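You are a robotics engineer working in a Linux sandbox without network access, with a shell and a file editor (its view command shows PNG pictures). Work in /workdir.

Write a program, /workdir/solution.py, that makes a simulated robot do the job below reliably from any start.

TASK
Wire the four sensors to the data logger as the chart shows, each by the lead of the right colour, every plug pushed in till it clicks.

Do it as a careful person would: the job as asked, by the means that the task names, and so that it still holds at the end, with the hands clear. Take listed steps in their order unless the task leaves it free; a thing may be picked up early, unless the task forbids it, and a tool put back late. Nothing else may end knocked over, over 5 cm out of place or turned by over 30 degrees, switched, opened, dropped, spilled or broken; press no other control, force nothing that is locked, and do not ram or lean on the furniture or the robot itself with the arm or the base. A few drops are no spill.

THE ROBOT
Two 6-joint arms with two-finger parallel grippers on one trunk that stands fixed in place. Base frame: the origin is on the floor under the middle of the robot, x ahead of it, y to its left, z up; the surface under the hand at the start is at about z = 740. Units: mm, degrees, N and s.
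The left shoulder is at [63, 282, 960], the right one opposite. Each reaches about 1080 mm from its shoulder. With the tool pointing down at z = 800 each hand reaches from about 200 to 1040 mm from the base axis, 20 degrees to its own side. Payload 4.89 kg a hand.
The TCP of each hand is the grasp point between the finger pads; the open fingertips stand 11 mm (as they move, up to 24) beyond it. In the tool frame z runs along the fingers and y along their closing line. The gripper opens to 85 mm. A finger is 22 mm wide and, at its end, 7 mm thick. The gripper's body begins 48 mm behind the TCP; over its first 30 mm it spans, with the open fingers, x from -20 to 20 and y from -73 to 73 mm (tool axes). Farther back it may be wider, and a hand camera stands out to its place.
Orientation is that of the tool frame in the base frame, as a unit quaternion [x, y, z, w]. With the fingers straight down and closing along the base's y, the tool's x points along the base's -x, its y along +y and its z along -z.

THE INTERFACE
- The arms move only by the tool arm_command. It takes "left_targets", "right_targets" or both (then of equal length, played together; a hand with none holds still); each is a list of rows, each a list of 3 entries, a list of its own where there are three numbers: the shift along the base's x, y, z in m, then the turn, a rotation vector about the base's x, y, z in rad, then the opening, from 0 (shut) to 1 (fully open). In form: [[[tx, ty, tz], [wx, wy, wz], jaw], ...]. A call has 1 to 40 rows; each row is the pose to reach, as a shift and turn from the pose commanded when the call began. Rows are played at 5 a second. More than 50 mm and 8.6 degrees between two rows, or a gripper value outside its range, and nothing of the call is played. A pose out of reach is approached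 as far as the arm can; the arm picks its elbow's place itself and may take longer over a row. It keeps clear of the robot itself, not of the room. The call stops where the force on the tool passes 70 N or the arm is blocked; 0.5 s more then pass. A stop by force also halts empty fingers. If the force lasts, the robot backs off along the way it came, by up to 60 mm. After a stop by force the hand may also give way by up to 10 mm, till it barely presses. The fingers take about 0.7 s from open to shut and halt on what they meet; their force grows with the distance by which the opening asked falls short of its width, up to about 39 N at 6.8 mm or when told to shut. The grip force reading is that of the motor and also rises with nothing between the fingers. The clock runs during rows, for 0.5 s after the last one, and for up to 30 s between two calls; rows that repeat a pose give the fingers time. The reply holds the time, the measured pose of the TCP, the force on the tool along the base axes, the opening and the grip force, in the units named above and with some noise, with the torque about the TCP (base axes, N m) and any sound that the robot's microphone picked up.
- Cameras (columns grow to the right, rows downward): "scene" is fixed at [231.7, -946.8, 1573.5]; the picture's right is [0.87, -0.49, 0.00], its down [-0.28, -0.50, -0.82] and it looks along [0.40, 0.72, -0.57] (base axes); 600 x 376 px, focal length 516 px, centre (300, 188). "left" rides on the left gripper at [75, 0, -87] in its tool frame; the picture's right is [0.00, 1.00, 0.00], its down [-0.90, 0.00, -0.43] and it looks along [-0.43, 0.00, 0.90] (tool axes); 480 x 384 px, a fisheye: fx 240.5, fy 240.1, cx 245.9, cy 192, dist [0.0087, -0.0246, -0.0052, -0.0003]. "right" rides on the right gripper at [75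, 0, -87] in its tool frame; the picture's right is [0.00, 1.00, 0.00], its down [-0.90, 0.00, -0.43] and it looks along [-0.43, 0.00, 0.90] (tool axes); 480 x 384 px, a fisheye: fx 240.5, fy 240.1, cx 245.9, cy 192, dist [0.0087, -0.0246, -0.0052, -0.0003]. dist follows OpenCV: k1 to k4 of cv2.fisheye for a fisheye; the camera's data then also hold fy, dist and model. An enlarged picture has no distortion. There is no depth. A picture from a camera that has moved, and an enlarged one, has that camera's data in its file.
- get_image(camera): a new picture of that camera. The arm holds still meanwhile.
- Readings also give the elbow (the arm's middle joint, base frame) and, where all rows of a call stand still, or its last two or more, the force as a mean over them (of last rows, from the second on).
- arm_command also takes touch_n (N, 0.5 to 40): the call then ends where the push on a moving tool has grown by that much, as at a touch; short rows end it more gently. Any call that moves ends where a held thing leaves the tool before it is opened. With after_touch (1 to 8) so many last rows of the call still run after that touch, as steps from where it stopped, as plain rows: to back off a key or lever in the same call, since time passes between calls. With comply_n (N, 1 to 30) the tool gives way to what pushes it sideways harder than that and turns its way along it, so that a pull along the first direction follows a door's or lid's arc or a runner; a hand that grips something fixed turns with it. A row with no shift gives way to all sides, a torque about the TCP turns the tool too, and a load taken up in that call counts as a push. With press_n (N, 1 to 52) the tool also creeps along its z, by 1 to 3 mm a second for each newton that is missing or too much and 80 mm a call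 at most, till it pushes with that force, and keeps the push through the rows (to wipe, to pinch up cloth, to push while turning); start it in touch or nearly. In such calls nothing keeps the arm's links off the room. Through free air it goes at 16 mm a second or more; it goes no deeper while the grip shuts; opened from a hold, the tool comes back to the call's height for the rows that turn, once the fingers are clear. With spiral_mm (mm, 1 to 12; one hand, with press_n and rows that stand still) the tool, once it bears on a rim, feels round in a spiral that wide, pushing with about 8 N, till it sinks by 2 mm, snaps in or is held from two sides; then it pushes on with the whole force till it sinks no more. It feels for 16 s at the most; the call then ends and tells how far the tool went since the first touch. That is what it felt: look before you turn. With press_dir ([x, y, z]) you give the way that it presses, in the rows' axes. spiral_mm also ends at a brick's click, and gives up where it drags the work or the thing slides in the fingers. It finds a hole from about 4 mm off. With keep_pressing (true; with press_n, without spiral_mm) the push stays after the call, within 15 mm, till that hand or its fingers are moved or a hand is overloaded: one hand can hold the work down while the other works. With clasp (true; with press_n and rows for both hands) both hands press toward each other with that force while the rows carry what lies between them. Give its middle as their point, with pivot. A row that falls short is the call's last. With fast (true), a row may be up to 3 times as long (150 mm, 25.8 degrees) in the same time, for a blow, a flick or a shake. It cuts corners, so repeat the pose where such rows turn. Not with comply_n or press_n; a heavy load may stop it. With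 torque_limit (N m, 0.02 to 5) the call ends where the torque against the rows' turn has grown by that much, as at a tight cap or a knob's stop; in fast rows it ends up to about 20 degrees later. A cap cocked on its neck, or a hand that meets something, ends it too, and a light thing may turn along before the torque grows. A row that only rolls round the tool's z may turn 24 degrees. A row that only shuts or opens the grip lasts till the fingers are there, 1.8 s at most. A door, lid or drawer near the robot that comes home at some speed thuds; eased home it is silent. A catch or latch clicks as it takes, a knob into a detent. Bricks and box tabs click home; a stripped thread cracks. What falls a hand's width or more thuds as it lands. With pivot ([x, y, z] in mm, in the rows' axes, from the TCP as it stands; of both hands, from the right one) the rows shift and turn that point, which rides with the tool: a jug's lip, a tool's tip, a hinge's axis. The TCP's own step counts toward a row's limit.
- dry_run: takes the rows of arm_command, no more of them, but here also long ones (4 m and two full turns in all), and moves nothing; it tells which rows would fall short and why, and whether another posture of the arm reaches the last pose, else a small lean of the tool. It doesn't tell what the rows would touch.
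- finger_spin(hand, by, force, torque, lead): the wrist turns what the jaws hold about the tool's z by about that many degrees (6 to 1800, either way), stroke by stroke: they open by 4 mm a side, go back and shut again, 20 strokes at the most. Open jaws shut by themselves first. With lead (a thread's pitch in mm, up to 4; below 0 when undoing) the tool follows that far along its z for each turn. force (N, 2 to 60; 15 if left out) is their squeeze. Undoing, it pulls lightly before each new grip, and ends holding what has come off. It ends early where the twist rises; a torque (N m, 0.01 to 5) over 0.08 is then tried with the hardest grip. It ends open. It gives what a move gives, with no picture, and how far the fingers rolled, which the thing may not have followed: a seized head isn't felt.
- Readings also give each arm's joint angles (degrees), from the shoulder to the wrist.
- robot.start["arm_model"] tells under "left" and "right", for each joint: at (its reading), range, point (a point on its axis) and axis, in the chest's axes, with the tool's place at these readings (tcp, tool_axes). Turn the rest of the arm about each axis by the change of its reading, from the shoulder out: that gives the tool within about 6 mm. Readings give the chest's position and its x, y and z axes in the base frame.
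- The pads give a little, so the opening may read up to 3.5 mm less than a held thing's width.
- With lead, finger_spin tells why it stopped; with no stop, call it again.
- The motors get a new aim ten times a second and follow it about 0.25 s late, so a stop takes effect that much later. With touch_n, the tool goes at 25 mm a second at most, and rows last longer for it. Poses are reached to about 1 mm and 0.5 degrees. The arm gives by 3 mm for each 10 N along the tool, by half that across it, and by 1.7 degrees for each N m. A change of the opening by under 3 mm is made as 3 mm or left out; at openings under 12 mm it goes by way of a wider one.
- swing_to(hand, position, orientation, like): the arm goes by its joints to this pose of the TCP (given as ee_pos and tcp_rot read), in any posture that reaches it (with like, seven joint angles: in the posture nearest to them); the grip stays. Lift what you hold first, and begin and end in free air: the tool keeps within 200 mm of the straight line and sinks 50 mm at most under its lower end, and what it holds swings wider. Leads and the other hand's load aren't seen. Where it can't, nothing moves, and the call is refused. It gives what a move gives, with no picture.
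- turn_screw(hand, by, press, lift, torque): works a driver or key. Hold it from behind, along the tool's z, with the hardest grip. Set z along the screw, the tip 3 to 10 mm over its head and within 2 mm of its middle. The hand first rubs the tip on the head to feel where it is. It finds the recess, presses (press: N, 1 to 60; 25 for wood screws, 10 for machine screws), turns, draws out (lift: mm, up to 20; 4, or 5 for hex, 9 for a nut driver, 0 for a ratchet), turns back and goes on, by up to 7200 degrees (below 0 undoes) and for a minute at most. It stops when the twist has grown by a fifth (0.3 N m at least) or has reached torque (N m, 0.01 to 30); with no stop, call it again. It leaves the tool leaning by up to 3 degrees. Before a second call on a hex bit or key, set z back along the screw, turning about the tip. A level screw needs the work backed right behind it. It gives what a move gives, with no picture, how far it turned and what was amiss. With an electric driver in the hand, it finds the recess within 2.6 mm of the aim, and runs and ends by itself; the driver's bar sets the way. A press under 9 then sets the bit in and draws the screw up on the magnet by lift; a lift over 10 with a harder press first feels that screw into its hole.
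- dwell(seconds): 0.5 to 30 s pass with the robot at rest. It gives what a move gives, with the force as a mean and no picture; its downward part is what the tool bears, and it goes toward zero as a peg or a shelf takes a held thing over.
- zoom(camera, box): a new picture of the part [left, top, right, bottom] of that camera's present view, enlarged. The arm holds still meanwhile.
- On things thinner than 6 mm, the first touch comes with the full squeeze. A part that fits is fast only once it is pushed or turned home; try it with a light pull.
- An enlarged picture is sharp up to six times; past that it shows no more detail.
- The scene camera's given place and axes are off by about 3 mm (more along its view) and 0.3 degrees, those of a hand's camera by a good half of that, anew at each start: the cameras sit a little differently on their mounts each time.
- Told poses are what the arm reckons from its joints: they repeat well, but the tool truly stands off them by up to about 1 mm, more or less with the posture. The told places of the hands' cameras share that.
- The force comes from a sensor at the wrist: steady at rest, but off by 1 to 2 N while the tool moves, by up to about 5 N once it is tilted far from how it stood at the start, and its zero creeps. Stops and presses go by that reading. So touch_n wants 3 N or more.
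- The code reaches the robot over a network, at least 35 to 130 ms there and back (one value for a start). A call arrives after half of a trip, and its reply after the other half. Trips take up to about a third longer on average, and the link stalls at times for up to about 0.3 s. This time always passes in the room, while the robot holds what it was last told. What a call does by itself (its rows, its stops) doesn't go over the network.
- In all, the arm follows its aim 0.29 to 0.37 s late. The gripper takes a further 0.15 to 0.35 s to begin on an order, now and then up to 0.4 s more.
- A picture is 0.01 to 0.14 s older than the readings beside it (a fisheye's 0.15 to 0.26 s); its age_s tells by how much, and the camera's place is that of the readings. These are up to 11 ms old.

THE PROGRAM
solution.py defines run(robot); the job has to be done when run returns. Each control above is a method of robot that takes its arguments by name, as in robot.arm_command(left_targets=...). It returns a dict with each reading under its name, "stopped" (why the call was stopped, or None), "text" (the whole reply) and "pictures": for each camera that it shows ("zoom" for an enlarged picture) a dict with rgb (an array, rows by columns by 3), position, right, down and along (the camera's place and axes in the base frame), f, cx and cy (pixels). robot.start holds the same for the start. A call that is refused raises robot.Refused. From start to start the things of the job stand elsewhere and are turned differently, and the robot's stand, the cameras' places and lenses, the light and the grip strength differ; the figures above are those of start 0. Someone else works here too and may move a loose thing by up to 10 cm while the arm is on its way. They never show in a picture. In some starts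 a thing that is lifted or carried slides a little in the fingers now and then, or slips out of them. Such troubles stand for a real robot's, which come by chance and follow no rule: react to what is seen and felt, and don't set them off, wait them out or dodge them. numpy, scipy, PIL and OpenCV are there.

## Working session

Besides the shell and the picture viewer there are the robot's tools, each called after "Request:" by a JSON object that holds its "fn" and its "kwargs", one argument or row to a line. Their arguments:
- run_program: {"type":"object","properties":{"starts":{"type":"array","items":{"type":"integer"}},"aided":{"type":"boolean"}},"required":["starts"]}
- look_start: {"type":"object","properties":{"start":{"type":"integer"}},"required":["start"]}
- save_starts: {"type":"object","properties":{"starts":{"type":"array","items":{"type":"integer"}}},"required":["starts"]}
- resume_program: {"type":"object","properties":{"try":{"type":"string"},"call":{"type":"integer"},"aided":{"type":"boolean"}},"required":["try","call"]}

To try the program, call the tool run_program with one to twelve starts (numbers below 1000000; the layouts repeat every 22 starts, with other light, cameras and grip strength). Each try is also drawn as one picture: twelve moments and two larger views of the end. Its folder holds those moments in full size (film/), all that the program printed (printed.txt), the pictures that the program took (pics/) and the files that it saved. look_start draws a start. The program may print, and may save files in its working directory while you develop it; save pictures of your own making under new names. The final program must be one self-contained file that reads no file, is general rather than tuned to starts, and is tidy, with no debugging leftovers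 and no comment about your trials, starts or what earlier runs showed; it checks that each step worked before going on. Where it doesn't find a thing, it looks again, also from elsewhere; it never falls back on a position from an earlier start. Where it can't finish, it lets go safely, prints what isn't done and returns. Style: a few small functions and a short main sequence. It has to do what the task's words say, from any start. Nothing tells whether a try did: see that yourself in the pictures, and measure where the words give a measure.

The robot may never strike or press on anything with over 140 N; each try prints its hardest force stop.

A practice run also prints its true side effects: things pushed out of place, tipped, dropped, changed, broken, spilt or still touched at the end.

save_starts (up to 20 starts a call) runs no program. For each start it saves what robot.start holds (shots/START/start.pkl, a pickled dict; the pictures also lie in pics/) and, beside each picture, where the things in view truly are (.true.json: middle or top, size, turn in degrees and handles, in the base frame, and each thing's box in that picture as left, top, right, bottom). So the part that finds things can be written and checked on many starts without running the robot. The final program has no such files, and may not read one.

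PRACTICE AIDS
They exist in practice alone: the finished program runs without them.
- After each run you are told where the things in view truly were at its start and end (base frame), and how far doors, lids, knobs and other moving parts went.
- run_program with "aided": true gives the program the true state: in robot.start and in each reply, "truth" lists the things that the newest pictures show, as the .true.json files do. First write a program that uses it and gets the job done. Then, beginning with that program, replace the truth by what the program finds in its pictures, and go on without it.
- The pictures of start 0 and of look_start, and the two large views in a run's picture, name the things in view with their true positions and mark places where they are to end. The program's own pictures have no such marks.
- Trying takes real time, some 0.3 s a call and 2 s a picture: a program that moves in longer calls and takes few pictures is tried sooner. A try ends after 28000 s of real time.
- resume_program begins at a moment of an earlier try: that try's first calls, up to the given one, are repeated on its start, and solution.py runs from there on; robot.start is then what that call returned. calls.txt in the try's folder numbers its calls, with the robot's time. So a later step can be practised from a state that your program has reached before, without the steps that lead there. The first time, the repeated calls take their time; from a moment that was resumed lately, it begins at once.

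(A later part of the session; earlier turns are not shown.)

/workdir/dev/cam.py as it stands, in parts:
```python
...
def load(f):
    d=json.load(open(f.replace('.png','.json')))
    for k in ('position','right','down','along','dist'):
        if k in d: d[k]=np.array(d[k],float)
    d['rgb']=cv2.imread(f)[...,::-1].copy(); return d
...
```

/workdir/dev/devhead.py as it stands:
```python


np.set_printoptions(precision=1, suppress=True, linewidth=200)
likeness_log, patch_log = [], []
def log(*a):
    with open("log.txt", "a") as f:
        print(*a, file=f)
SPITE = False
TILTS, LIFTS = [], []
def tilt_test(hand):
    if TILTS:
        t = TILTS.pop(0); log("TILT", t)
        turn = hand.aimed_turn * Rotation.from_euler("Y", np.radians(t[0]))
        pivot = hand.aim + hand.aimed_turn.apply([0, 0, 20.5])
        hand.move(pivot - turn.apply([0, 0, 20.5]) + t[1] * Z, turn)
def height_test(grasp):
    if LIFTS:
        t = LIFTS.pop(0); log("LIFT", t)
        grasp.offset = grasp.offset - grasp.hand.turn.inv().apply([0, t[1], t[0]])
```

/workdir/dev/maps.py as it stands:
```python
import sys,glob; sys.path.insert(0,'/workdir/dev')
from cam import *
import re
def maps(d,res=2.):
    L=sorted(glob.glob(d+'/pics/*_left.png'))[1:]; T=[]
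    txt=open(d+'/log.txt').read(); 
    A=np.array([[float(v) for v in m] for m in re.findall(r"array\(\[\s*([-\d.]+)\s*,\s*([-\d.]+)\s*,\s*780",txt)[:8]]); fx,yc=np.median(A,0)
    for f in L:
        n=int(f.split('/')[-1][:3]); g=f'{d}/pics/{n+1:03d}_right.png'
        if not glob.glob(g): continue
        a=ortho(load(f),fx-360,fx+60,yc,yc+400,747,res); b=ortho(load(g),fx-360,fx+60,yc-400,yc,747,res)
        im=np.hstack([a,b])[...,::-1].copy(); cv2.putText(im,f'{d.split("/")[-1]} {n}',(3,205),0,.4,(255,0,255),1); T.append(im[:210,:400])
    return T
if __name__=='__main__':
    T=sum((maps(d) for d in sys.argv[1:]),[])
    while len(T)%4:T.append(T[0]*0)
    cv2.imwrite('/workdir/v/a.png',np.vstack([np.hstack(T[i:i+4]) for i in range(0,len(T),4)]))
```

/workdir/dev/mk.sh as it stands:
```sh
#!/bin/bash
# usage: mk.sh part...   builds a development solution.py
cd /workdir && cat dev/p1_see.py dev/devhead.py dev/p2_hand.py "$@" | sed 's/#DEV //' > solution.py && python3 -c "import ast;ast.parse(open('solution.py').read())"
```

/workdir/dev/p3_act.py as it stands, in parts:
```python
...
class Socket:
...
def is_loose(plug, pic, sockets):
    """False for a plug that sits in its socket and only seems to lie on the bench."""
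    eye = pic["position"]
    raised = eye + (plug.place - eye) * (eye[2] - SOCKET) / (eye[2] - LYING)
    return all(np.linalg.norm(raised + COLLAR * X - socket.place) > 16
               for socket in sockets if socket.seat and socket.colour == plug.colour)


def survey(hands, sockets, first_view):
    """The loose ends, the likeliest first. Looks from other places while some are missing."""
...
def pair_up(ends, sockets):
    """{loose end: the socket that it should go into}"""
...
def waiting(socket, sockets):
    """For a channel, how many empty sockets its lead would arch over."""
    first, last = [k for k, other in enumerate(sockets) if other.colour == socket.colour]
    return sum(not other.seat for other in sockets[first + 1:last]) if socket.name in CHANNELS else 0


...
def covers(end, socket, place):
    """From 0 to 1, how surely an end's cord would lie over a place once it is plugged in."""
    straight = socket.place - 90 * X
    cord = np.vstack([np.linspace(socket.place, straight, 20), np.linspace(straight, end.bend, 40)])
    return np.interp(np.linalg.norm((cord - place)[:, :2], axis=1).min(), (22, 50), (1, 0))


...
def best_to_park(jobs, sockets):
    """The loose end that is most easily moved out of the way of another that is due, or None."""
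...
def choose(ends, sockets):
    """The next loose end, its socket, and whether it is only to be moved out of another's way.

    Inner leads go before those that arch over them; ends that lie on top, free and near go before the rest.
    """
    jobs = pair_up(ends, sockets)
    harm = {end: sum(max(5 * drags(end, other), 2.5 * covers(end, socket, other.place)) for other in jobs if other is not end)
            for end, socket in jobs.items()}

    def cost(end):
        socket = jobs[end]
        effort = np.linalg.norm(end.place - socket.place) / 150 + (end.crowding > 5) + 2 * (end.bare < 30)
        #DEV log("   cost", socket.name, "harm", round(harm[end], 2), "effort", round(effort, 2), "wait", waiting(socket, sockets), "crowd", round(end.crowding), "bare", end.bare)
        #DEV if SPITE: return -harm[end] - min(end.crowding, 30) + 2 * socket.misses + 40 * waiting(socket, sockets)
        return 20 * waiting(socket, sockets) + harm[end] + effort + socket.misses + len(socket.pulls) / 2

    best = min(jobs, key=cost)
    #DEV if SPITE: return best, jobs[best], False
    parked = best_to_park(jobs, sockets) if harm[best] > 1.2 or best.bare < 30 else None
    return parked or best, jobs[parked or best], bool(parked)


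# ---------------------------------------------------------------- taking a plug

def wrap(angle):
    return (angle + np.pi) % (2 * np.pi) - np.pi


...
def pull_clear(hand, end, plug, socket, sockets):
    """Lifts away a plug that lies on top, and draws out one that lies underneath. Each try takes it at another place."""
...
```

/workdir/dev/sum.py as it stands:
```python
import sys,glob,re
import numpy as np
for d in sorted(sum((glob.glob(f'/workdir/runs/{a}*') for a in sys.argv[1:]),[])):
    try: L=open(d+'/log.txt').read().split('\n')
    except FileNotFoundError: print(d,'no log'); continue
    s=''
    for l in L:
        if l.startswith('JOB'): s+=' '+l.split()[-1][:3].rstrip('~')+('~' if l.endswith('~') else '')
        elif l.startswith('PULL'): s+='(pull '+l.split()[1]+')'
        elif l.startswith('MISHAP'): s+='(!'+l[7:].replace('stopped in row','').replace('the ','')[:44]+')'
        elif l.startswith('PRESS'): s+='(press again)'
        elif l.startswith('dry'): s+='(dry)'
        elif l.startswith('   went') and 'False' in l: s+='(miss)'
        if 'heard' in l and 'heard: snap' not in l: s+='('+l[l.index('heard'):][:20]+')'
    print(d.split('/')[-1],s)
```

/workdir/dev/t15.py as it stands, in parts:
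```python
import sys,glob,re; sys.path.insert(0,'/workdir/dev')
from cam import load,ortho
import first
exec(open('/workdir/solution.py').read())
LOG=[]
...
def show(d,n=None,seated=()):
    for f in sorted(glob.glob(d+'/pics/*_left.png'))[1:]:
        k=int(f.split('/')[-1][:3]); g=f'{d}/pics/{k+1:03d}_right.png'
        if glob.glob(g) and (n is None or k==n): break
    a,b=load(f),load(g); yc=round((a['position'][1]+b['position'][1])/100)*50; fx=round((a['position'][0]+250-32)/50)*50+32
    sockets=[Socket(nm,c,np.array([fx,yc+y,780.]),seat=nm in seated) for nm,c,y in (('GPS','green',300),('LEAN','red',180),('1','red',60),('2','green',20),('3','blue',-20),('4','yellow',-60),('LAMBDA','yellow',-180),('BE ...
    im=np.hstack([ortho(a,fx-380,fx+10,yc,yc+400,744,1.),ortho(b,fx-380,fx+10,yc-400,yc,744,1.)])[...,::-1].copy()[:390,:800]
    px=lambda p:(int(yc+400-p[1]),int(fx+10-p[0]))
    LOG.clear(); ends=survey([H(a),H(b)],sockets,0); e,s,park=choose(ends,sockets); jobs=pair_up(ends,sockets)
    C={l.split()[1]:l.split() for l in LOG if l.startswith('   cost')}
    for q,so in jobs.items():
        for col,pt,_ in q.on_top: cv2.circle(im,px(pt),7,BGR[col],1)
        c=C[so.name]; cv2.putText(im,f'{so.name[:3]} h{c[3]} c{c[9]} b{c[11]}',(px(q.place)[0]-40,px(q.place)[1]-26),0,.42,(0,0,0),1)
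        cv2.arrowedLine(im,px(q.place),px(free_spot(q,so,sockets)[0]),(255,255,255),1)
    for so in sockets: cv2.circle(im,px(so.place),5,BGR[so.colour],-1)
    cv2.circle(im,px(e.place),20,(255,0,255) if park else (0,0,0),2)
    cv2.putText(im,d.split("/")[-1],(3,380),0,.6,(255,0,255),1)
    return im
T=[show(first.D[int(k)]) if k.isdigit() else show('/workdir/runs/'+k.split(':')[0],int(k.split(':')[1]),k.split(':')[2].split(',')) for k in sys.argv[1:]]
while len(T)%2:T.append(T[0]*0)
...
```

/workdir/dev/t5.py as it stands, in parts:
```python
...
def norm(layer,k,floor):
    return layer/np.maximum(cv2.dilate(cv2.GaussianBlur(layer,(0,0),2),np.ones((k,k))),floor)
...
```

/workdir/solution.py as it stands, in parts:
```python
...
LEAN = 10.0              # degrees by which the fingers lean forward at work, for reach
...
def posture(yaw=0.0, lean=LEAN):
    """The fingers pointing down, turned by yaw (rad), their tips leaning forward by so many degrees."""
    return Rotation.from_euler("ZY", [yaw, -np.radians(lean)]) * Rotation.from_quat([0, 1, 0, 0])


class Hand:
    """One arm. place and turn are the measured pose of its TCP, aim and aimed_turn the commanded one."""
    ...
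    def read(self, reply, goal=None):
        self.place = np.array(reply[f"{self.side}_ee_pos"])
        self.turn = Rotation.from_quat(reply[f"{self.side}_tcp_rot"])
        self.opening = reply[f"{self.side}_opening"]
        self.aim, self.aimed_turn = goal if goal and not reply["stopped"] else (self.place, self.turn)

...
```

Request:
{"fn": "run_program", "kwargs": {
  "starts": [14,17,19,36]
}}

```text
start 14: the program crashed; ended at 64 s after 40 calls; force stops 0; side effects: none; picture: runs/020_start14/film.png
truly, at the start (base frame, mm): green lead middle [641.0, 191.0, 744.0]; green plug middle [749.0, 303.0, 747.0], turned -69.0 degrees; green plug middle [790.0, 171.0, 747.0], turned -72.0 degrees; red lead middle [642.0, 251.0, 744.0]; red plug middle [795.0, 239.0, 747.0], turned -121.0 degrees; red plug middle [723.0, 119.0, 747.0], turned -124.0 degrees; yellow lead middle [608.0, 48.0, 744.0]; yellow plug middle [758.0, 17.0, 747.0], turned -129.0 degrees; yellow plug middle [669.0, -92.0, 747.0], turned -129.0 degrees; blue lead middle [624.0, -310.0, 743.0]; blue plug middle [731.0, -201.0, 747.0], turned -72.0 degrees; blue plug middle [776.0, -333.0, 747.0], turned -71.0 degrees
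truly, at the end (base frame, mm): green lead middle [641.0, 191.0, 744.0]; green plug middle [749.0, 303.0, 747.0], turned -69.0 degrees; green plug middle [790.0, 171.0, 747.0], turned -72.0 degrees; red lead middle [642.0, 251.0, 744.0]; red plug middle [795.0, 239.0, 747.0], turned -121.0 degrees; red plug middle [723.0, 119.0, 747.0], turned -124.0 degrees; yellow lead middle [608.0, 48.0, 744.0]; yellow plug middle [758.0, 17.0, 747.0], turned -129.0 degrees; yellow plug middle [669.0, -92.0, 747.0], turned -129.0 degrees; blue lead middle [651.0, -267.0, 751.0]; blue plug middle [731.0, -199.0, 747.0], turned -80.0 degrees; blue plug middle [819.0, -250.0, 780.0], turned -90.0 degrees; wiring chart middle [1059.0, 23.0, 873.0], turned -76.0 degrees
Traceback (most recent call last):
  File "solution.py", line 1054, in run
    done = wire(hands, sockets)
  File "solution.py", line 1039, in wire
    connect(hands, end, socket, in_the_way, sockets)
    ~~~~~~~^^^^^^^^^^^^^^^^^^^^^^^^^^^^^^^^^^^^^^^^^
  File "solution.py", line 998, in connect
    pull_clear(hand, end, plug, socket, sockets)
    ~~~~~~~~~~^^^^^^^^^^^^^^^^^^^^^^^^^^^^^^^^^^
  File "solution.py", line 892, in pull_clear
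    lifts.insert(end.crowding > 5, (plug, -GRIP))
    ~~~~~~~~~~~~^^^^^^^^^^^^^^^^^^^^^^^^^^^^^^^^^
TypeError: 'numpy.bool' object cannot be interpreted as an integer

start 17: the program crashed; ended at 190 s after 109 calls; force stops 0; side effects: none; picture: runs/020_start17/film.png
truly, at the start (base frame, mm): green lead middle [581.0, 192.0, 742.0]; green plug middle [697.0, 292.0, 747.0], turned -76.0 degrees; green plug middle [730.0, 156.0, 747.0], turned -76.0 degrees; red lead middle [634.0, -116.0, 743.0]; red plug middle [723.0, -4.0, 747.0], turned -73.0 degrees; red plug middle [799.0, -130.0, 747.0], turned -69.0 degrees; yellow lead middle [618.0, -140.0, 744.0]; yellow plug middle [755.0, -76.0, 747.0], turned -88.0 degrees; yellow plug middle [754.0, -202.0, 747.0], turned -90.0 degrees; blue lead middle [653.0, -312.0, 743.0]; blue plug middle [801.0, -274.0, 747.0], turned -103.0 degrees; blue plug middle [771.0, -410.0, 747.0], turned -103.0 degrees
truly, at the end (base frame, mm): green lead middle [676.0, 228.0, 751.0]; green plug middle [869.0, 250.0, 780.0], turned -90.0 degrees; green plug middle [731.0, 155.0, 747.0], turned -79.0 degrees; red lead middle [712.0, 4.0, 751.0]; red plug middle [869.0, 130.0, 780.0], turned -90.0 degrees; red plug middle [801.0, -132.0, 747.0], turned -93.0 degrees; yellow lead middle [693.0, -177.0, 752.0]; yellow plug middle [772.0, -62.0, 747.0], turned -80.0 degrees; yellow plug middle [869.0, -230.0, 780.0], turned -90.0 degrees; blue lead middle [703.0, -313.0, 751.0]; blue plug middle [801.0, -273.0, 747.0], turned -105.0 degrees; blue plug middle [869.0, -350.0, 780.0], turned -90.0 degrees; wiring chart middle [1099.0, 6.0, 873.0], turned -83.0 degrees
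Traceback (most recent call last):
  File "solution.py", line 1054, in run
    done = wire(hands, sockets)
  File "solution.py", line 1039, in wire
    connect(hands, end, socket, in_the_way, sockets)
    ~~~~~~~^^^^^^^^^^^^^^^^^^^^^^^^^^^^^^^^^^^^^^^^^
  File "solution.py", line 998, in connect
    pull_clear(hand, end, plug, socket, sockets)
    ~~~~~~~~~~^^^^^^^^^^^^^^^^^^^^^^^^^^^^^^^^^^
  File "solution.py", line 892, in pull_clear
    lifts.insert(end.crowding > 5, (plug, -GRIP))
    ~~~~~~~~~~~~^^^^^^^^^^^^^^^^^^^^^^^^^^^^^^^^^
TypeError: 'numpy.bool' object cannot be interpreted as an integer

start 19: the program crashed; ended at 186 s after 109 calls; force stops 0; side effects: none; picture: runs/020_start19/film.png
truly, at the start (base frame, mm): green lead middle [534.0, 171.0, 742.0]; green plug middle [660.0, 258.0, 747.0], turned -82.0 degrees; green plug middle [678.0, 119.0, 747.0], turned -82.0 degrees; red lead middle [642.0, -100.0, 743.0]; red plug middle [777.0, -32.0, 747.0], turned -89.0 degrees; red plug middle [780.0, -172.0, 747.0], turned -88.0 degrees; yellow lead middle [611.0, -218.0, 745.0]; yellow plug middle [737.0, -133.0, 747.0], turned -87.0 degrees; yellow plug middle [756.0, -273.0, 747.0], turned -82.0 degrees; blue lead middle [555.0, -341.0, 743.0]; blue plug middle [640.0, -213.0, 747.0], turned -59.0 degrees; blue plug middle [708.0, -335.0, 747.0], turned -60.0 degrees
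truly, at the end (base frame, mm): green lead middle [626.0, 190.0, 751.0]; green plug middle [819.0, 200.0, 780.0], turned -90.0 degrees; green plug middle [679.0, 119.0, 747.0], turned -82.0 degrees; red lead middle [674.0, -48.0, 750.0]; red plug middle [819.0, 80.0, 779.0], turned -90.0 degrees; red plug middle [780.0, -172.0, 747.0], turned -90.0 degrees; yellow lead middle [647.0, -225.0, 754.0]; yellow plug middle [738.0, -132.0, 747.0], turned -91.0 degrees; yellow plug middle [819.0, -280.0, 780.0], turned -90.0 degrees; blue lead middle [619.0, -362.0, 751.0]; blue plug middle [640.0, -213.0, 747.0], turned -58.0 degrees; blue plug middle [819.0, -400.0, 780.0], turned -90.0 degrees; wiring chart middle [1097.0, -33.0, 873.0], turned -69.0 degrees
Traceback (most recent call last):
  File "solution.py", line 1054, in run
    done = wire(hands, sockets)
  File "solution.py", line 1039, in wire
    connect(hands, end, socket, in_the_way, sockets)
    ~~~~~~~^^^^^^^^^^^^^^^^^^^^^^^^^^^^^^^^^^^^^^^^^
  File "solution.py", line 998, in connect
    pull_clear(hand, end, plug, socket, sockets)
    ~~~~~~~~~~^^^^^^^^^^^^^^^^^^^^^^^^^^^^^^^^^^
  File "solution.py", line 892, in pull_clear
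    lifts.insert(end.crowding > 5, (plug, -GRIP))
    ~~~~~~~~~~~~^^^^^^^^^^^^^^^^^^^^^^^^^^^^^^^^^
TypeError: 'numpy.bool' object cannot be interpreted as an integer

start 36: the program crashed; ended at 260 s after 152 calls; force stops 0; side effects: none; picture: runs/020_start36/film.png
truly, at the start (base frame, mm): green lead middle [641.0, 191.0, 744.0]; green plug middle [749.0, 303.0, 747.0], turned -69.0 degrees; green plug middle [790.0, 171.0, 747.0], turned -72.0 degrees; red lead middle [642.0, 251.0, 744.0]; red plug middle [795.0, 239.0, 747.0], turned -121.0 degrees; red plug middle [723.0, 119.0, 747.0], turned -124.0 degrees; yellow lead middle [608.0, 48.0, 744.0]; yellow plug middle [758.0, 17.0, 747.0], turned -129.0 degrees; yellow plug middle [669.0, -92.0, 747.0], turned -129.0 degrees; blue lead middle [624.0, -310.0, 743.0]; blue plug middle [731.0, -201.0, 747.0], turned -72.0 degrees; blue plug middle [776.0, -333.0, 747.0], turned -71.0 degrees
truly, at the end (base frame, mm): green lead middle [659.0, 156.0, 744.0]; green plug middle [747.0, 303.0, 747.0], turned -56.0 degrees; green plug middle [788.0, 170.0, 747.0], turned -47.0 degrees; red lead middle [677.0, 199.0, 752.0]; red plug middle [795.0, 239.0, 747.0], turned -119.0 degrees; red plug middle [819.0, 110.0, 780.0], turned -90.0 degrees; yellow lead middle [703.0, -18.0, 758.0]; yellow plug middle [819.0, -10.0, 780.0], turned -90.0 degrees; yellow plug middle [819.0, -130.0, 780.0], turned -91.0 degrees; blue lead middle [697.0, -108.0, 759.0]; blue plug middle [819.0, 30.0, 780.0], turned -90.0 degrees; blue plug middle [819.0, -250.0, 780.0], turned -90.0 degrees; wiring chart middle [1059.0, 23.0, 873.0], turned -76.0 degrees
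Traceback (most recent call last):
  File "solution.py", line 1054, in run
    done = wire(hands, sockets)
  File "solution.py", line 1039, in wire
    connect(hands, end, socket, in_the_way, sockets)
    ~~~~~~~^^^^^^^^^^^^^^^^^^^^^^^^^^^^^^^^^^^^^^^^^
  File "solution.py", line 998, in connect
    pull_clear(hand, end, plug, socket, sockets)
    ~~~~~~~~~~^^^^^^^^^^^^^^^^^^^^^^^^^^^^^^^^^^
  File "solution.py", line 892, in pull_clear
    lifts.insert(end.crowding > 5, (plug, -GRIP))
    ~~~~~~~~~~~~^^^^^^^^^^^^^^^^^^^^^^^^^^^^^^^^^
TypeError: 'numpy.bool' object cannot be interpreted as an integer
```

```bash
cd /workdir && sed -i 's/lifts.insert(end.crowding > 5, (plug, -GRIP))/lifts.insert(1 if end.crowding > 5 else 0, (plug, -GRIP))/' dev/p3_act.py && dev/mk.sh dev/p3_act.py && cat > dev/smoke.py <<'EOF'
# runs choose/pull_clear on stored survey pictures with a dummy robot
import sys,glob,re; sys.path.insert(0,'/workdir/dev')
from cam import load
exec(open('/workdir/solution.py').read())
LOG=[]
def log(*a): LOG.append(' '.join(str(x) for x in a))
class H:
    def __init__(s,p): s.p=p; s.place=p['position']+[85,0,-80]
    def picture(s): return s.p
def move_both(*a): pass
class R:
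    def __init__(s):
        s.p=np.array([600,0,900.]); s.t=posture(); s.start=s.rep()
    def rep(s): return {'left_ee_pos':s.p.tolist(),'left_tcp_rot':s.t.as_quat(),'left_opening':4.,'stopped':None,'text':'','t':0,'left_force':[0,0,0]}
    def arm_command(s,left_targets,**k):
        a=np.array([r[0] for r in left_targets]); w=np.array([r[1] for r in left_targets]); assert np.isfinite(a).all() and len(a)<=40
        assert np.linalg.norm(np.diff(np.vstack([[0,0,0],a]),axis=0),axis=1).max()<.05
        s.p=s.p+1000*a[-1]; s.t=Rotation.from_rotvec(w[-1])*s.t; return s.rep()
def go(d,k,seated):
    a,b=load(f'{d}/pics/{k:03d}_left.png'),load(f'{d}/pics/{k+1:03d}_right.png'); yc=round((a['position'][1]+b['position'][1])/100)*50; fx=round((a['position'][0]+250-32)/50)*50+32
    sockets=[Socket(nm,c,np.array([fx,yc+y,780.]),seat=nm in seated) for nm,c,y in (('GPS','green',300),('LEAN','red',180),('1','red',60),('2','green',20),('3','blue',-20),('4','yellow',-60),('LAMBDA','yellow',-180),('BEACON','blue',-300))]
    ends=survey([H(a),H(b)],sockets,0); e,s,park=choose(ends,sockets); print(d[-11:],k,'->',s.name,park)
    for e,s in pair_up(ends,sockets).items():
        LOG.clear()
        for _ in range(3):
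            try: pull_clear(Hand(R(),'left'),e,e.plug,s,sockets)
            except Mishap as m: LOG.append('PULL '+str(m))
        print('  ',s.name,e.place[:2].round(),'bare',e.bare,'crowd',round(e.crowding),[re.sub(r'PULL (\w+) .* lag (\S+) to.*',r'\1 \2',l) for l in LOG if l.startswith('PULL')])
S='GPS,LEAN,LAMBDA,BEACON'
for x in sys.argv[1:]:
    d,k,s=(x.split(':')+[S])[:3]; go('/workdir/runs/'+d,int(k),s.split(','))
EOF
python3 dev/smoke.py 017_start14:10:- 017_start14:143 017_start14:180 017_start14:218 017_start14:248 017_start14:388 017_start17:176:GPS,LEAN,LAMBDA,BEACON,1,2 017_start17:264:GPS,LEAN,LAMBDA,BEACON,1,3,4 017_start19:180:GPS,LEAN,LAMBDA,BEACON,1,2
```

```text
017_start14 10 -> 1 False
   LEAN [793. 235.] bare 95 crowd 0 ['lift 39', 'cord 135', 'cord 171']
   1 [722. 116.] bare inf crowd 12 ['lift 75', 'lift 5.0', 'lift 99']
   4 [758.  13.] bare 212 crowd 3 ['lift 5.0', 'lift 39', 'lift 63']
   LAMBDA [670. -95.] bare 311 crowd 0 ['lift 5.0', 'lift 39', 'lift 63']
   GPS [748. 301.] bare 192 crowd 0 ['lift 5.0', 'lift 87', 'lift 111']
   2 [789. 168.] bare 97 crowd 0 ['lift 5.0', 'lift 39', 'lift 63']
   3 [ 731. -203.] bare inf crowd 0 ['lift 5.0', 'lift 39', 'lift 63']
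   BEACON [ 775. -336.] bare inf crowd 12 ['lift 39', 'lift 5.0', 'lift 63']
017_start14 143 -> 1 False
   1 [726. 116.] bare inf crowd 250 ['lift 75', 'lift 5.0', 'lift 99']
   4 [781.  51.] bare 150 crowd 13 ['lift 39', 'lift 63', 'cord 183']
   2 [791. 168.] bare 90 crowd 0 ['lift 5.0', 'lift 39', 'cord 183']
   3 [ 731. -201.] bare inf crowd 0 ['lift 5.0', 'lift 39', 'lift 63']
017_start14 180 -> 1 False
   1 [681.  57.] bare inf crowd 100 ['lift 63', 'lift 5.0', 'lift 87']
   4 [702.  25.] bare 84 crowd 0 ['lift 5.0', 'cord 111', 'cord 147']
   2 [696. 104.] bare 27 crowd 0 ['cord 135', 'cord 171', 'cord 255']
   3 [ 731. -201.] bare inf crowd 0 ['lift 5.0', 'lift 39', 'lift 63']
017_start14 218 -> 4 False
   1 [676. 218.] bare -4 crowd 192 ['cord 63', 'cord 171', 'cord 207']
   4 [705. 239.] bare 94 crowd 0 ['lift 5.0', 'cord 123', 'cord 159']
   2 [673. 277.] bare 65 crowd 0 ['lift 5.0', 'lift 39', 'cord 135']
   3 [ 731. -202.] bare inf crowd 0 ['lift 5.0', 'lift 39', 'lift 63']
017_start14 248 -> 1 False
   1 [729.  52.] bare 113 crowd 129 ['lift 87', 'lift 5.0', 'cord 207']
   4 [710. 256.] bare 182 crowd 141 ['lift 39', 'lift 5.0', 'lift 63']
   2 [745.  56.] bare 56 crowd 266 ['lift 5.0', 'cord 99', 'cord 243']
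   3 [ 731. -201.] bare inf crowd 0 ['lift 5.0', 'lift 39', 'lift 63']
017_start14 388 -> 1 False
   1 [634. -54.] bare 69 crowd 195 ['lift 5.0', 'cord 159', 'cord 195']
   4 [642.  46.] bare 48 crowd 183 ['lift 5.0', 'cord 75', 'cord 111']
   2 [646. -70.] bare 54 crowd 137 ['lift 5.0', 'cord 183', 'cord 219']
   3 [ 731. -201.] bare inf crowd 0 ['lift 5.0', 'lift 39', 'lift 63']
017_start17 176 -> 4 False
   4 [810. -25.] bare 67 crowd 8 ['cord 159', 'cord 195', 'cord 231']
   3 [ 800. -274.] bare inf crowd 0 ['lift 5.0', 'lift 39', 'lift 63']
017_start17 264 -> 2 False
   2 [ 754. -120.] bare 18 crowd 10 ['cord 183', 'cord 219', 'cord 255']
017_start19 180 -> 4 False
   4 [763. -32.] bare inf crowd 37 ['cord 147', 'cord 183', 'cord 219']
   3 [ 640. -211.] bare 24 crowd 0 ['cord 63', 'cord 99', 'cord 135']
```

Request:
{"fn": "run_program", "kwargs": {
  "starts": [14,17,19,36]
}}

```text
start 14: the program ran to its end; ended at 604 s after 355 calls; force stops 0; side effects: none; picture: runs/021_start14/film.png
truly, at the start (base frame, mm): green lead middle [641.0, 191.0, 744.0]; green plug middle [749.0, 303.0, 747.0], turned -69.0 degrees; green plug middle [790.0, 171.0, 747.0], turned -72.0 degrees; red lead middle [642.0, 251.0, 744.0]; red plug middle [795.0, 239.0, 747.0], turned -121.0 degrees; red plug middle [723.0, 119.0, 747.0], turned -124.0 degrees; yellow lead middle [608.0, 48.0, 744.0]; yellow plug middle [758.0, 17.0, 747.0], turned -129.0 degrees; yellow plug middle [669.0, -92.0, 747.0], turned -129.0 degrees; blue lead middle [624.0, -310.0, 743.0]; blue plug middle [731.0, -201.0, 747.0], turned -72.0 degrees; blue plug middle [776.0, -333.0, 747.0], turned -71.0 degrees
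truly, at the end (base frame, mm): green lead middle [721.0, 184.0, 761.0]; green plug middle [819.0, 350.0, 780.0], turned -89.0 degrees; green plug middle [819.0, 70.0, 780.0], turned -90.0 degrees; red lead middle [685.0, 169.0, 757.0]; red plug middle [819.0, 230.0, 780.0], turned -90.0 degrees; red plug middle [819.0, 110.0, 780.0], turned -90.0 degrees; yellow lead middle [685.0, -72.0, 756.0]; yellow plug middle [819.0, -10.0, 780.0], turned -90.0 degrees; yellow plug middle [819.0, -130.0, 780.0], turned -90.0 degrees; blue lead middle [703.0, -92.0, 762.0]; blue plug middle [819.0, 30.0, 780.0], turned -90.0 degrees; blue plug middle [819.0, -250.0, 780.0], turned -90.0 degrees
All eight plugs are in.

start 17: the program ran to its end; ended at 432 s after 247 calls; force stops 0; side effects: none; picture: runs/021_start17/film.png
truly, at the start (base frame, mm): green lead middle [581.0, 192.0, 742.0]; green plug middle [697.0, 292.0, 747.0], turned -76.0 degrees; green plug middle [730.0, 156.0, 747.0], turned -76.0 degrees; red lead middle [634.0, -116.0, 743.0]; red plug middle [723.0, -4.0, 747.0], turned -73.0 degrees; red plug middle [799.0, -130.0, 747.0], turned -69.0 degrees; yellow lead middle [618.0, -140.0, 744.0]; yellow plug middle [755.0, -76.0, 747.0], turned -88.0 degrees; yellow plug middle [754.0, -202.0, 747.0], turned -90.0 degrees; blue lead middle [653.0, -312.0, 743.0]; blue plug middle [801.0, -274.0, 747.0], turned -103.0 degrees; blue plug middle [771.0, -410.0, 747.0], turned -103.0 degrees
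truly, at the end (base frame, mm): green lead middle [747.0, 111.0, 761.0]; green plug middle [869.0, 250.0, 780.0], turned -90.0 degrees; green plug middle [869.0, -30.0, 780.0], turned -90.0 degrees; red lead middle [734.0, 70.0, 757.0]; red plug middle [869.0, 130.0, 780.0], turned -90.0 degrees; red plug middle [869.0, 10.0, 780.0], turned -90.0 degrees; yellow lead middle [734.0, -174.0, 756.0]; yellow plug middle [869.0, -110.0, 779.0], turned -90.0 degrees; yellow plug middle [869.0, -230.0, 780.0], turned -90.0 degrees; blue lead middle [747.0, -211.0, 761.0]; blue plug middle [869.0, -70.0, 780.0], turned -90.0 degrees; blue plug middle [869.0, -350.0, 780.0], turned -90.0 degrees
All eight plugs are in.

start 19: the program ran to its end; ended at 393 s after 230 calls; force stops 0; side effects: none; picture: runs/021_start19/film.png
truly, at the start (base frame, mm): green lead middle [534.0, 171.0, 742.0]; green plug middle [660.0, 258.0, 747.0], turned -82.0 degrees; green plug middle [678.0, 119.0, 747.0], turned -82.0 degrees; red lead middle [642.0, -100.0, 743.0]; red plug middle [777.0, -32.0, 747.0], turned -89.0 degrees; red plug middle [780.0, -172.0, 747.0], turned -88.0 degrees; yellow lead middle [611.0, -218.0, 745.0]; yellow plug middle [737.0, -133.0, 747.0], turned -87.0 degrees; yellow plug middle [756.0, -273.0, 747.0], turned -82.0 degrees; blue lead middle [555.0, -341.0, 743.0]; blue plug middle [640.0, -213.0, 747.0], turned -59.0 degrees; blue plug middle [708.0, -335.0, 747.0], turned -60.0 degrees
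truly, at the end (base frame, mm): green lead middle [697.0, 61.0, 761.0]; green plug middle [819.0, 200.0, 780.0], turned -90.0 degrees; green plug middle [819.0, -80.0, 780.0], turned -90.0 degrees; red lead middle [684.0, 23.0, 757.0]; red plug middle [819.0, 80.0, 780.0], turned -90.0 degrees; red plug middle [819.0, -40.0, 779.0], turned -90.0 degrees; yellow lead middle [684.0, -215.0, 758.0]; yellow plug middle [819.0, -160.0, 780.0], turned -90.0 degrees; yellow plug middle [819.0, -280.0, 780.0], turned -90.0 degrees; blue lead middle [697.0, -260.0, 759.0]; blue plug middle [819.0, -120.0, 780.0], turned -90.0 degrees; blue plug middle [819.0, -400.0, 780.0], turned -90.0 degrees
All eight plugs are in.

start 36: the program ran to its end; ended at 506 s after 299 calls; force stops 0; side effects: none; picture: runs/021_start36/film.png
truly, at the start (base frame, mm): green lead middle [641.0, 191.0, 744.0]; green plug middle [749.0, 303.0, 747.0], turned -69.0 degrees; green plug middle [790.0, 171.0, 747.0], turned -72.0 degrees; red lead middle [642.0, 251.0, 744.0]; red plug middle [795.0, 239.0, 747.0], turned -121.0 degrees; red plug middle [723.0, 119.0, 747.0], turned -124.0 degrees; yellow lead middle [608.0, 48.0, 744.0]; yellow plug middle [758.0, 17.0, 747.0], turned -129.0 degrees; yellow plug middle [669.0, -92.0, 747.0], turned -129.0 degrees; blue lead middle [624.0, -310.0, 743.0]; blue plug middle [731.0, -201.0, 747.0], turned -72.0 degrees; blue plug middle [776.0, -333.0, 747.0], turned -71.0 degrees
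truly, at the end (base frame, mm): green lead middle [697.0, 209.0, 761.0]; green plug middle [819.0, 350.0, 780.0], turned -90.0 degrees; green plug middle [819.0, 70.0, 780.0], turned -90.0 degrees; red lead middle [684.0, 172.0, 757.0]; red plug middle [819.0, 230.0, 780.0], turned -90.0 degrees; red plug middle [819.0, 110.0, 780.0], turned -90.0 degrees; yellow lead middle [686.0, -57.0, 757.0]; yellow plug middle [819.0, -10.0, 780.0], turned -90.0 degrees; yellow plug middle [819.0, -130.0, 780.0], turned -90.0 degrees; blue lead middle [697.0, -112.0, 761.0]; blue plug middle [819.0, 30.0, 780.0], turned -90.0 degrees; blue plug middle [819.0, -250.0, 780.0], turned -90.0 degrees
All eight plugs are in.
```

```bash
cd /workdir; python3 dev/sum.py 021; cp solution.py dev/sol_021.py; cp dev/p3_act.py dev/p3_v21.py; cp dev/p1_see.py dev/p1_v21.py; python3 dev/maps.py runs/021_start14 runs/021_start36; grep -h "JOB\|PULL\|MISHAP" runs/021_start14/log.txt runs/021_start36/log.txt | cut -c1-120
```

```text
021_start14  BEA 1(pull lift) LAM 1 GPS LEA 2(pull lift) 4(pull cord) 2(pull lift)(!fingers came down on something) 4(pull lift)(!fingers came down on something) 2(pull cord) 4 3 2(!plug has slid in fingers) 2(press again)
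021_start17  BEA GPS LAM LEA 4~(pull lift) 1 4 3 2(pull lift) 2
021_start19  LAM LEA BEA GPS 4~(pull lift) 1 2 4 3
021_start36  4 LAM 1 3 BEA(pull lift) BEA GPS~(pull lift) GPS~(pull lift) GPS LEA 2(pull cord) 2(pull cord) 2
JOB blue [ 775.7 -336.   747. ] BEACON
JOB red [721.5 116.3 747. ] 1
PULL lift [663.2 154.9 747. ] -31 lag 75 to [701.9 174.3 740. ]
JOB yellow [669.8 -95.2 747. ] LAMBDA
JOB red [713.8 156.3 747. ] 1
JOB green [747.  299.7 747. ] GPS
JOB red [793.7 235.8 747. ] LEAN
JOB green [792.1 167.3 747. ] 2
PULL lift [770.4 141.3 747. ] 50 lag 39 to [733.6 169.3 740. ]
JOB yellow [776.3 130.3 747. ] 4
PULL cord [620.2  89.1 747. ] 51 lag 171 to [549.4 -55.2 751.6]
JOB green [707.   55.4 747. ] 2
PULL lift [707.6  54.2 747. ] 27 lag 5.0 to [709.6 169.4 740. ]
MISHAP the fingers came down on something
JOB yellow [700.   56.1 747. ] 4
PULL lift [701.4  49.8 747. ] 2 lag 5.0 to [696.4 -29.9 740. ]
MISHAP the fingers came down on something
JOB green [707.8  66.8 747. ] 2
PULL cord [607.4  62.8 747. ] -59 lag 123 to [539.8 183.5 747.4]
JOB yellow [622.1 136.  747. ] 4
JOB blue [ 731.3 -201.4  747. ] 3
JOB green [743.5 -56.2 747. ] 2
MISHAP the plug has slid in the fingers
JOB green [733.3  59.6 747. ] 2
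JOB yellow [756.6  13.8 747. ] 4
JOB yellow [668.7 -94.2 747. ] LAMBDA
JOB red [732.6  98.1 747. ] 1
JOB blue [ 729.8 -201.   747. ] 3
JOB blue [ 775.1 -329.5  747. ] BEACON
PULL lift [ 752.7 -303.9  747. ] -51 lag 39 to [ 734.2 -215.5  740. ]
JOB blue [ 729.1 -233.5  747. ] BEACON
JOB green [744.4 302.3 747. ] GPS~
PULL lift [746.3 302.3 747. ] 34 lag 5.0 to [725.  344.3 740. ]
JOB green [726.  342.9 747. ] GPS~
PULL lift [728.4 341.6 747. ] 40 lag 5.0 to [717.  392.9 740. ]
JOB green [719.  381.9 747. ] GPS
JOB red [794.3 237.2 747. ] LEAN
JOB green [787.8 164.4 747. ] 2
PULL cord [644.  128.3 747. ] -93 lag 219 to [653.3 298.1 747. ]
JOB green [679.1  92.5 747. ] 2
PULL cord [645.7 139.9 747. ] -53 lag 63 to [599.  202.4 747. ]
JOB green [635.1 144.2 747. ] 2
```

View /workdir/v/a.png

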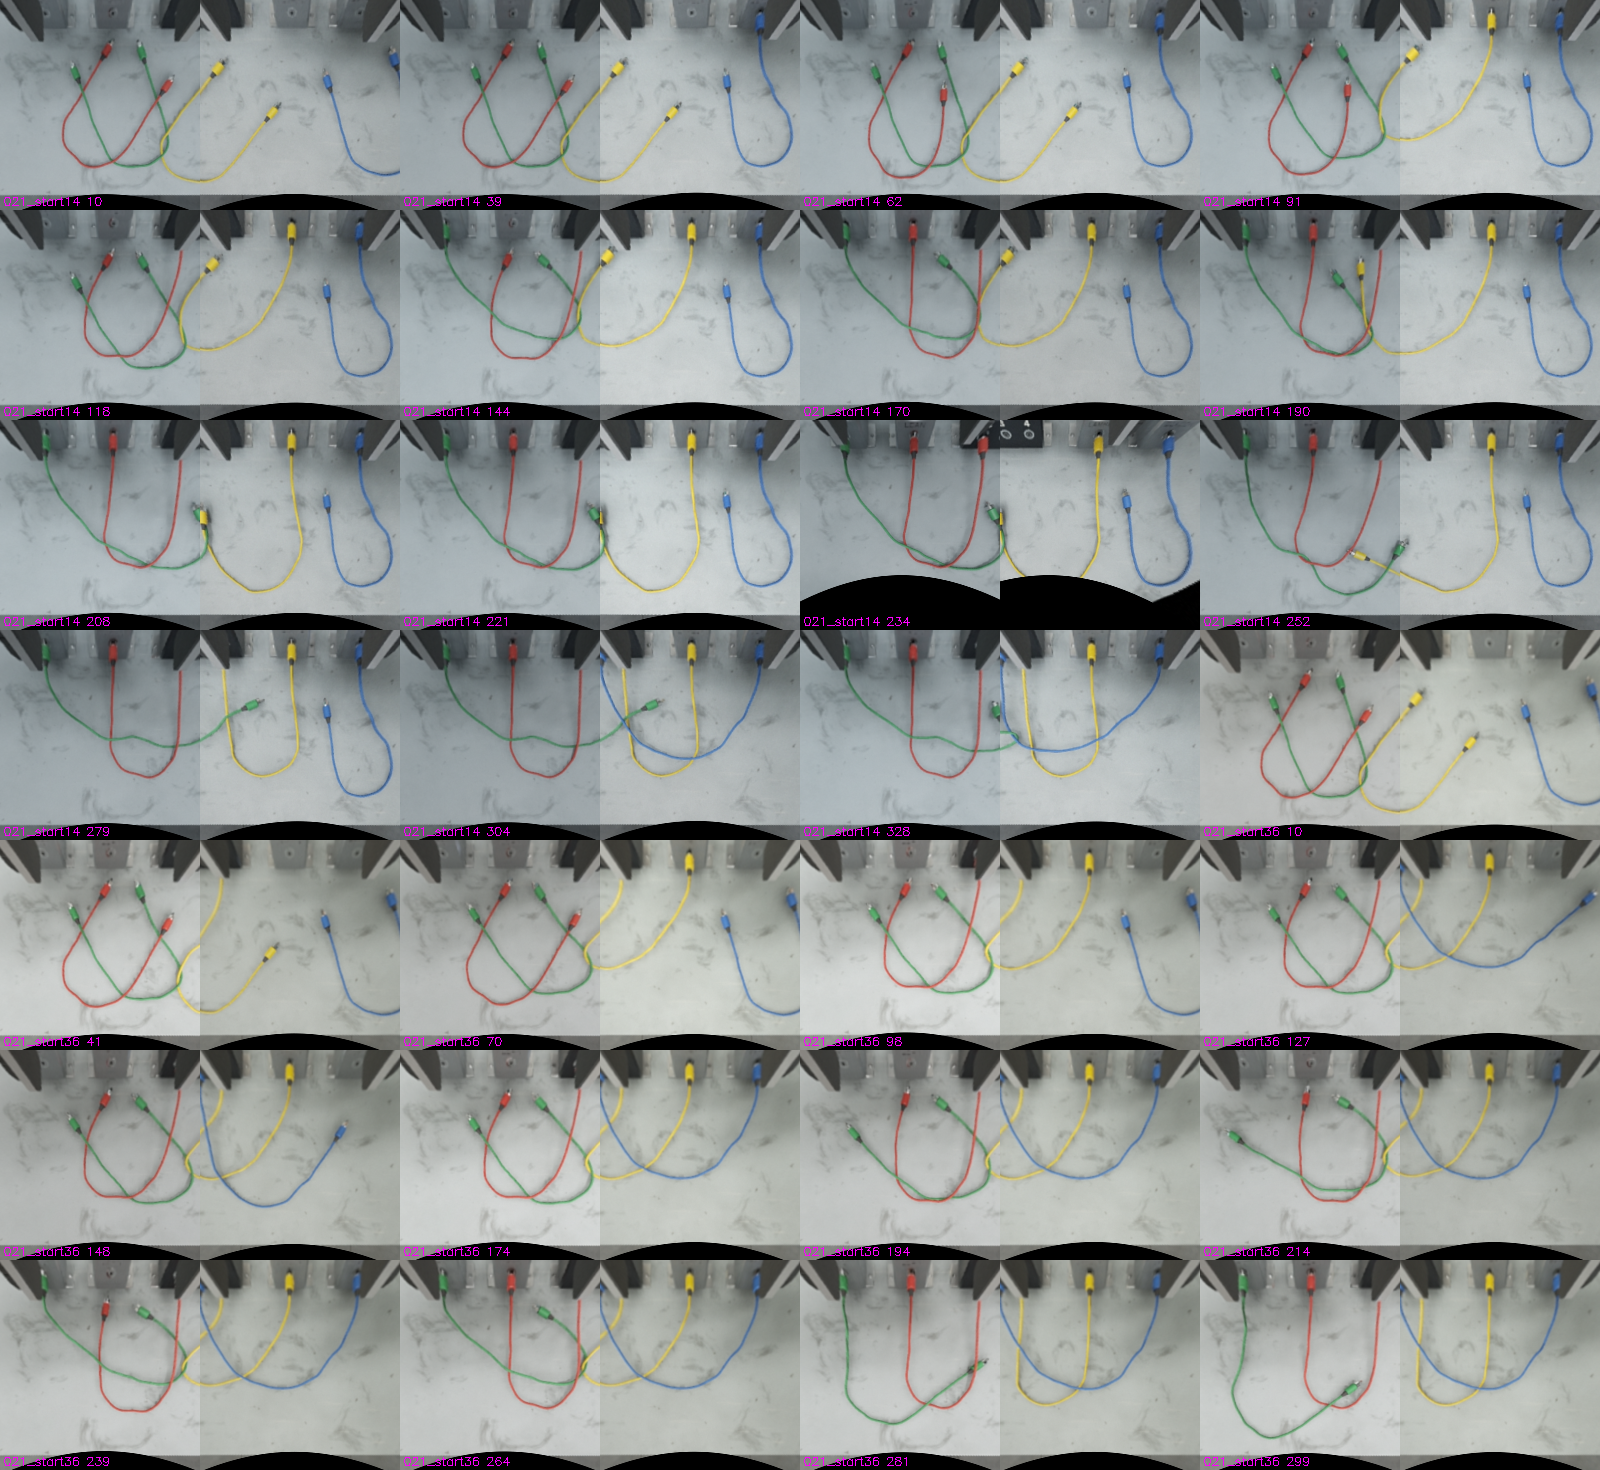

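```bash
cd /workdir && python3 - <<'EOF'
p='dev/p3_act.py'
s=open(p).read()
old=s[s.index("    parked = best_to_park("):s.index("# ---------------------------------------------------------------- taking a plug")]
new='''    parked = best_to_park(jobs, sockets) if harm[best] > 1.2 or best.bare < 30 else None
    if not parked:
        return best, jobs[best], False
    socket = jobs[parked]
    too_early = waiting(socket, sockets) or any(covers(parked, socket, other.place) > 0.4 for other in jobs if other is not parked)
    return parked, socket, too_early


'''
s=s.replace(old,new)
open(p,'w').write(s)
EOF
dev/mk.sh dev/p3_act.py && python3 dev/smoke.py 021_start36:174:LAMBDA,BEACON,1,3,4 | head -2
```

```text
021_start36 174 -> GPS False
   LEAN [793. 237.] bare 97 crowd 0 ['lift 39', 'lift 63', 'cord 147']
```

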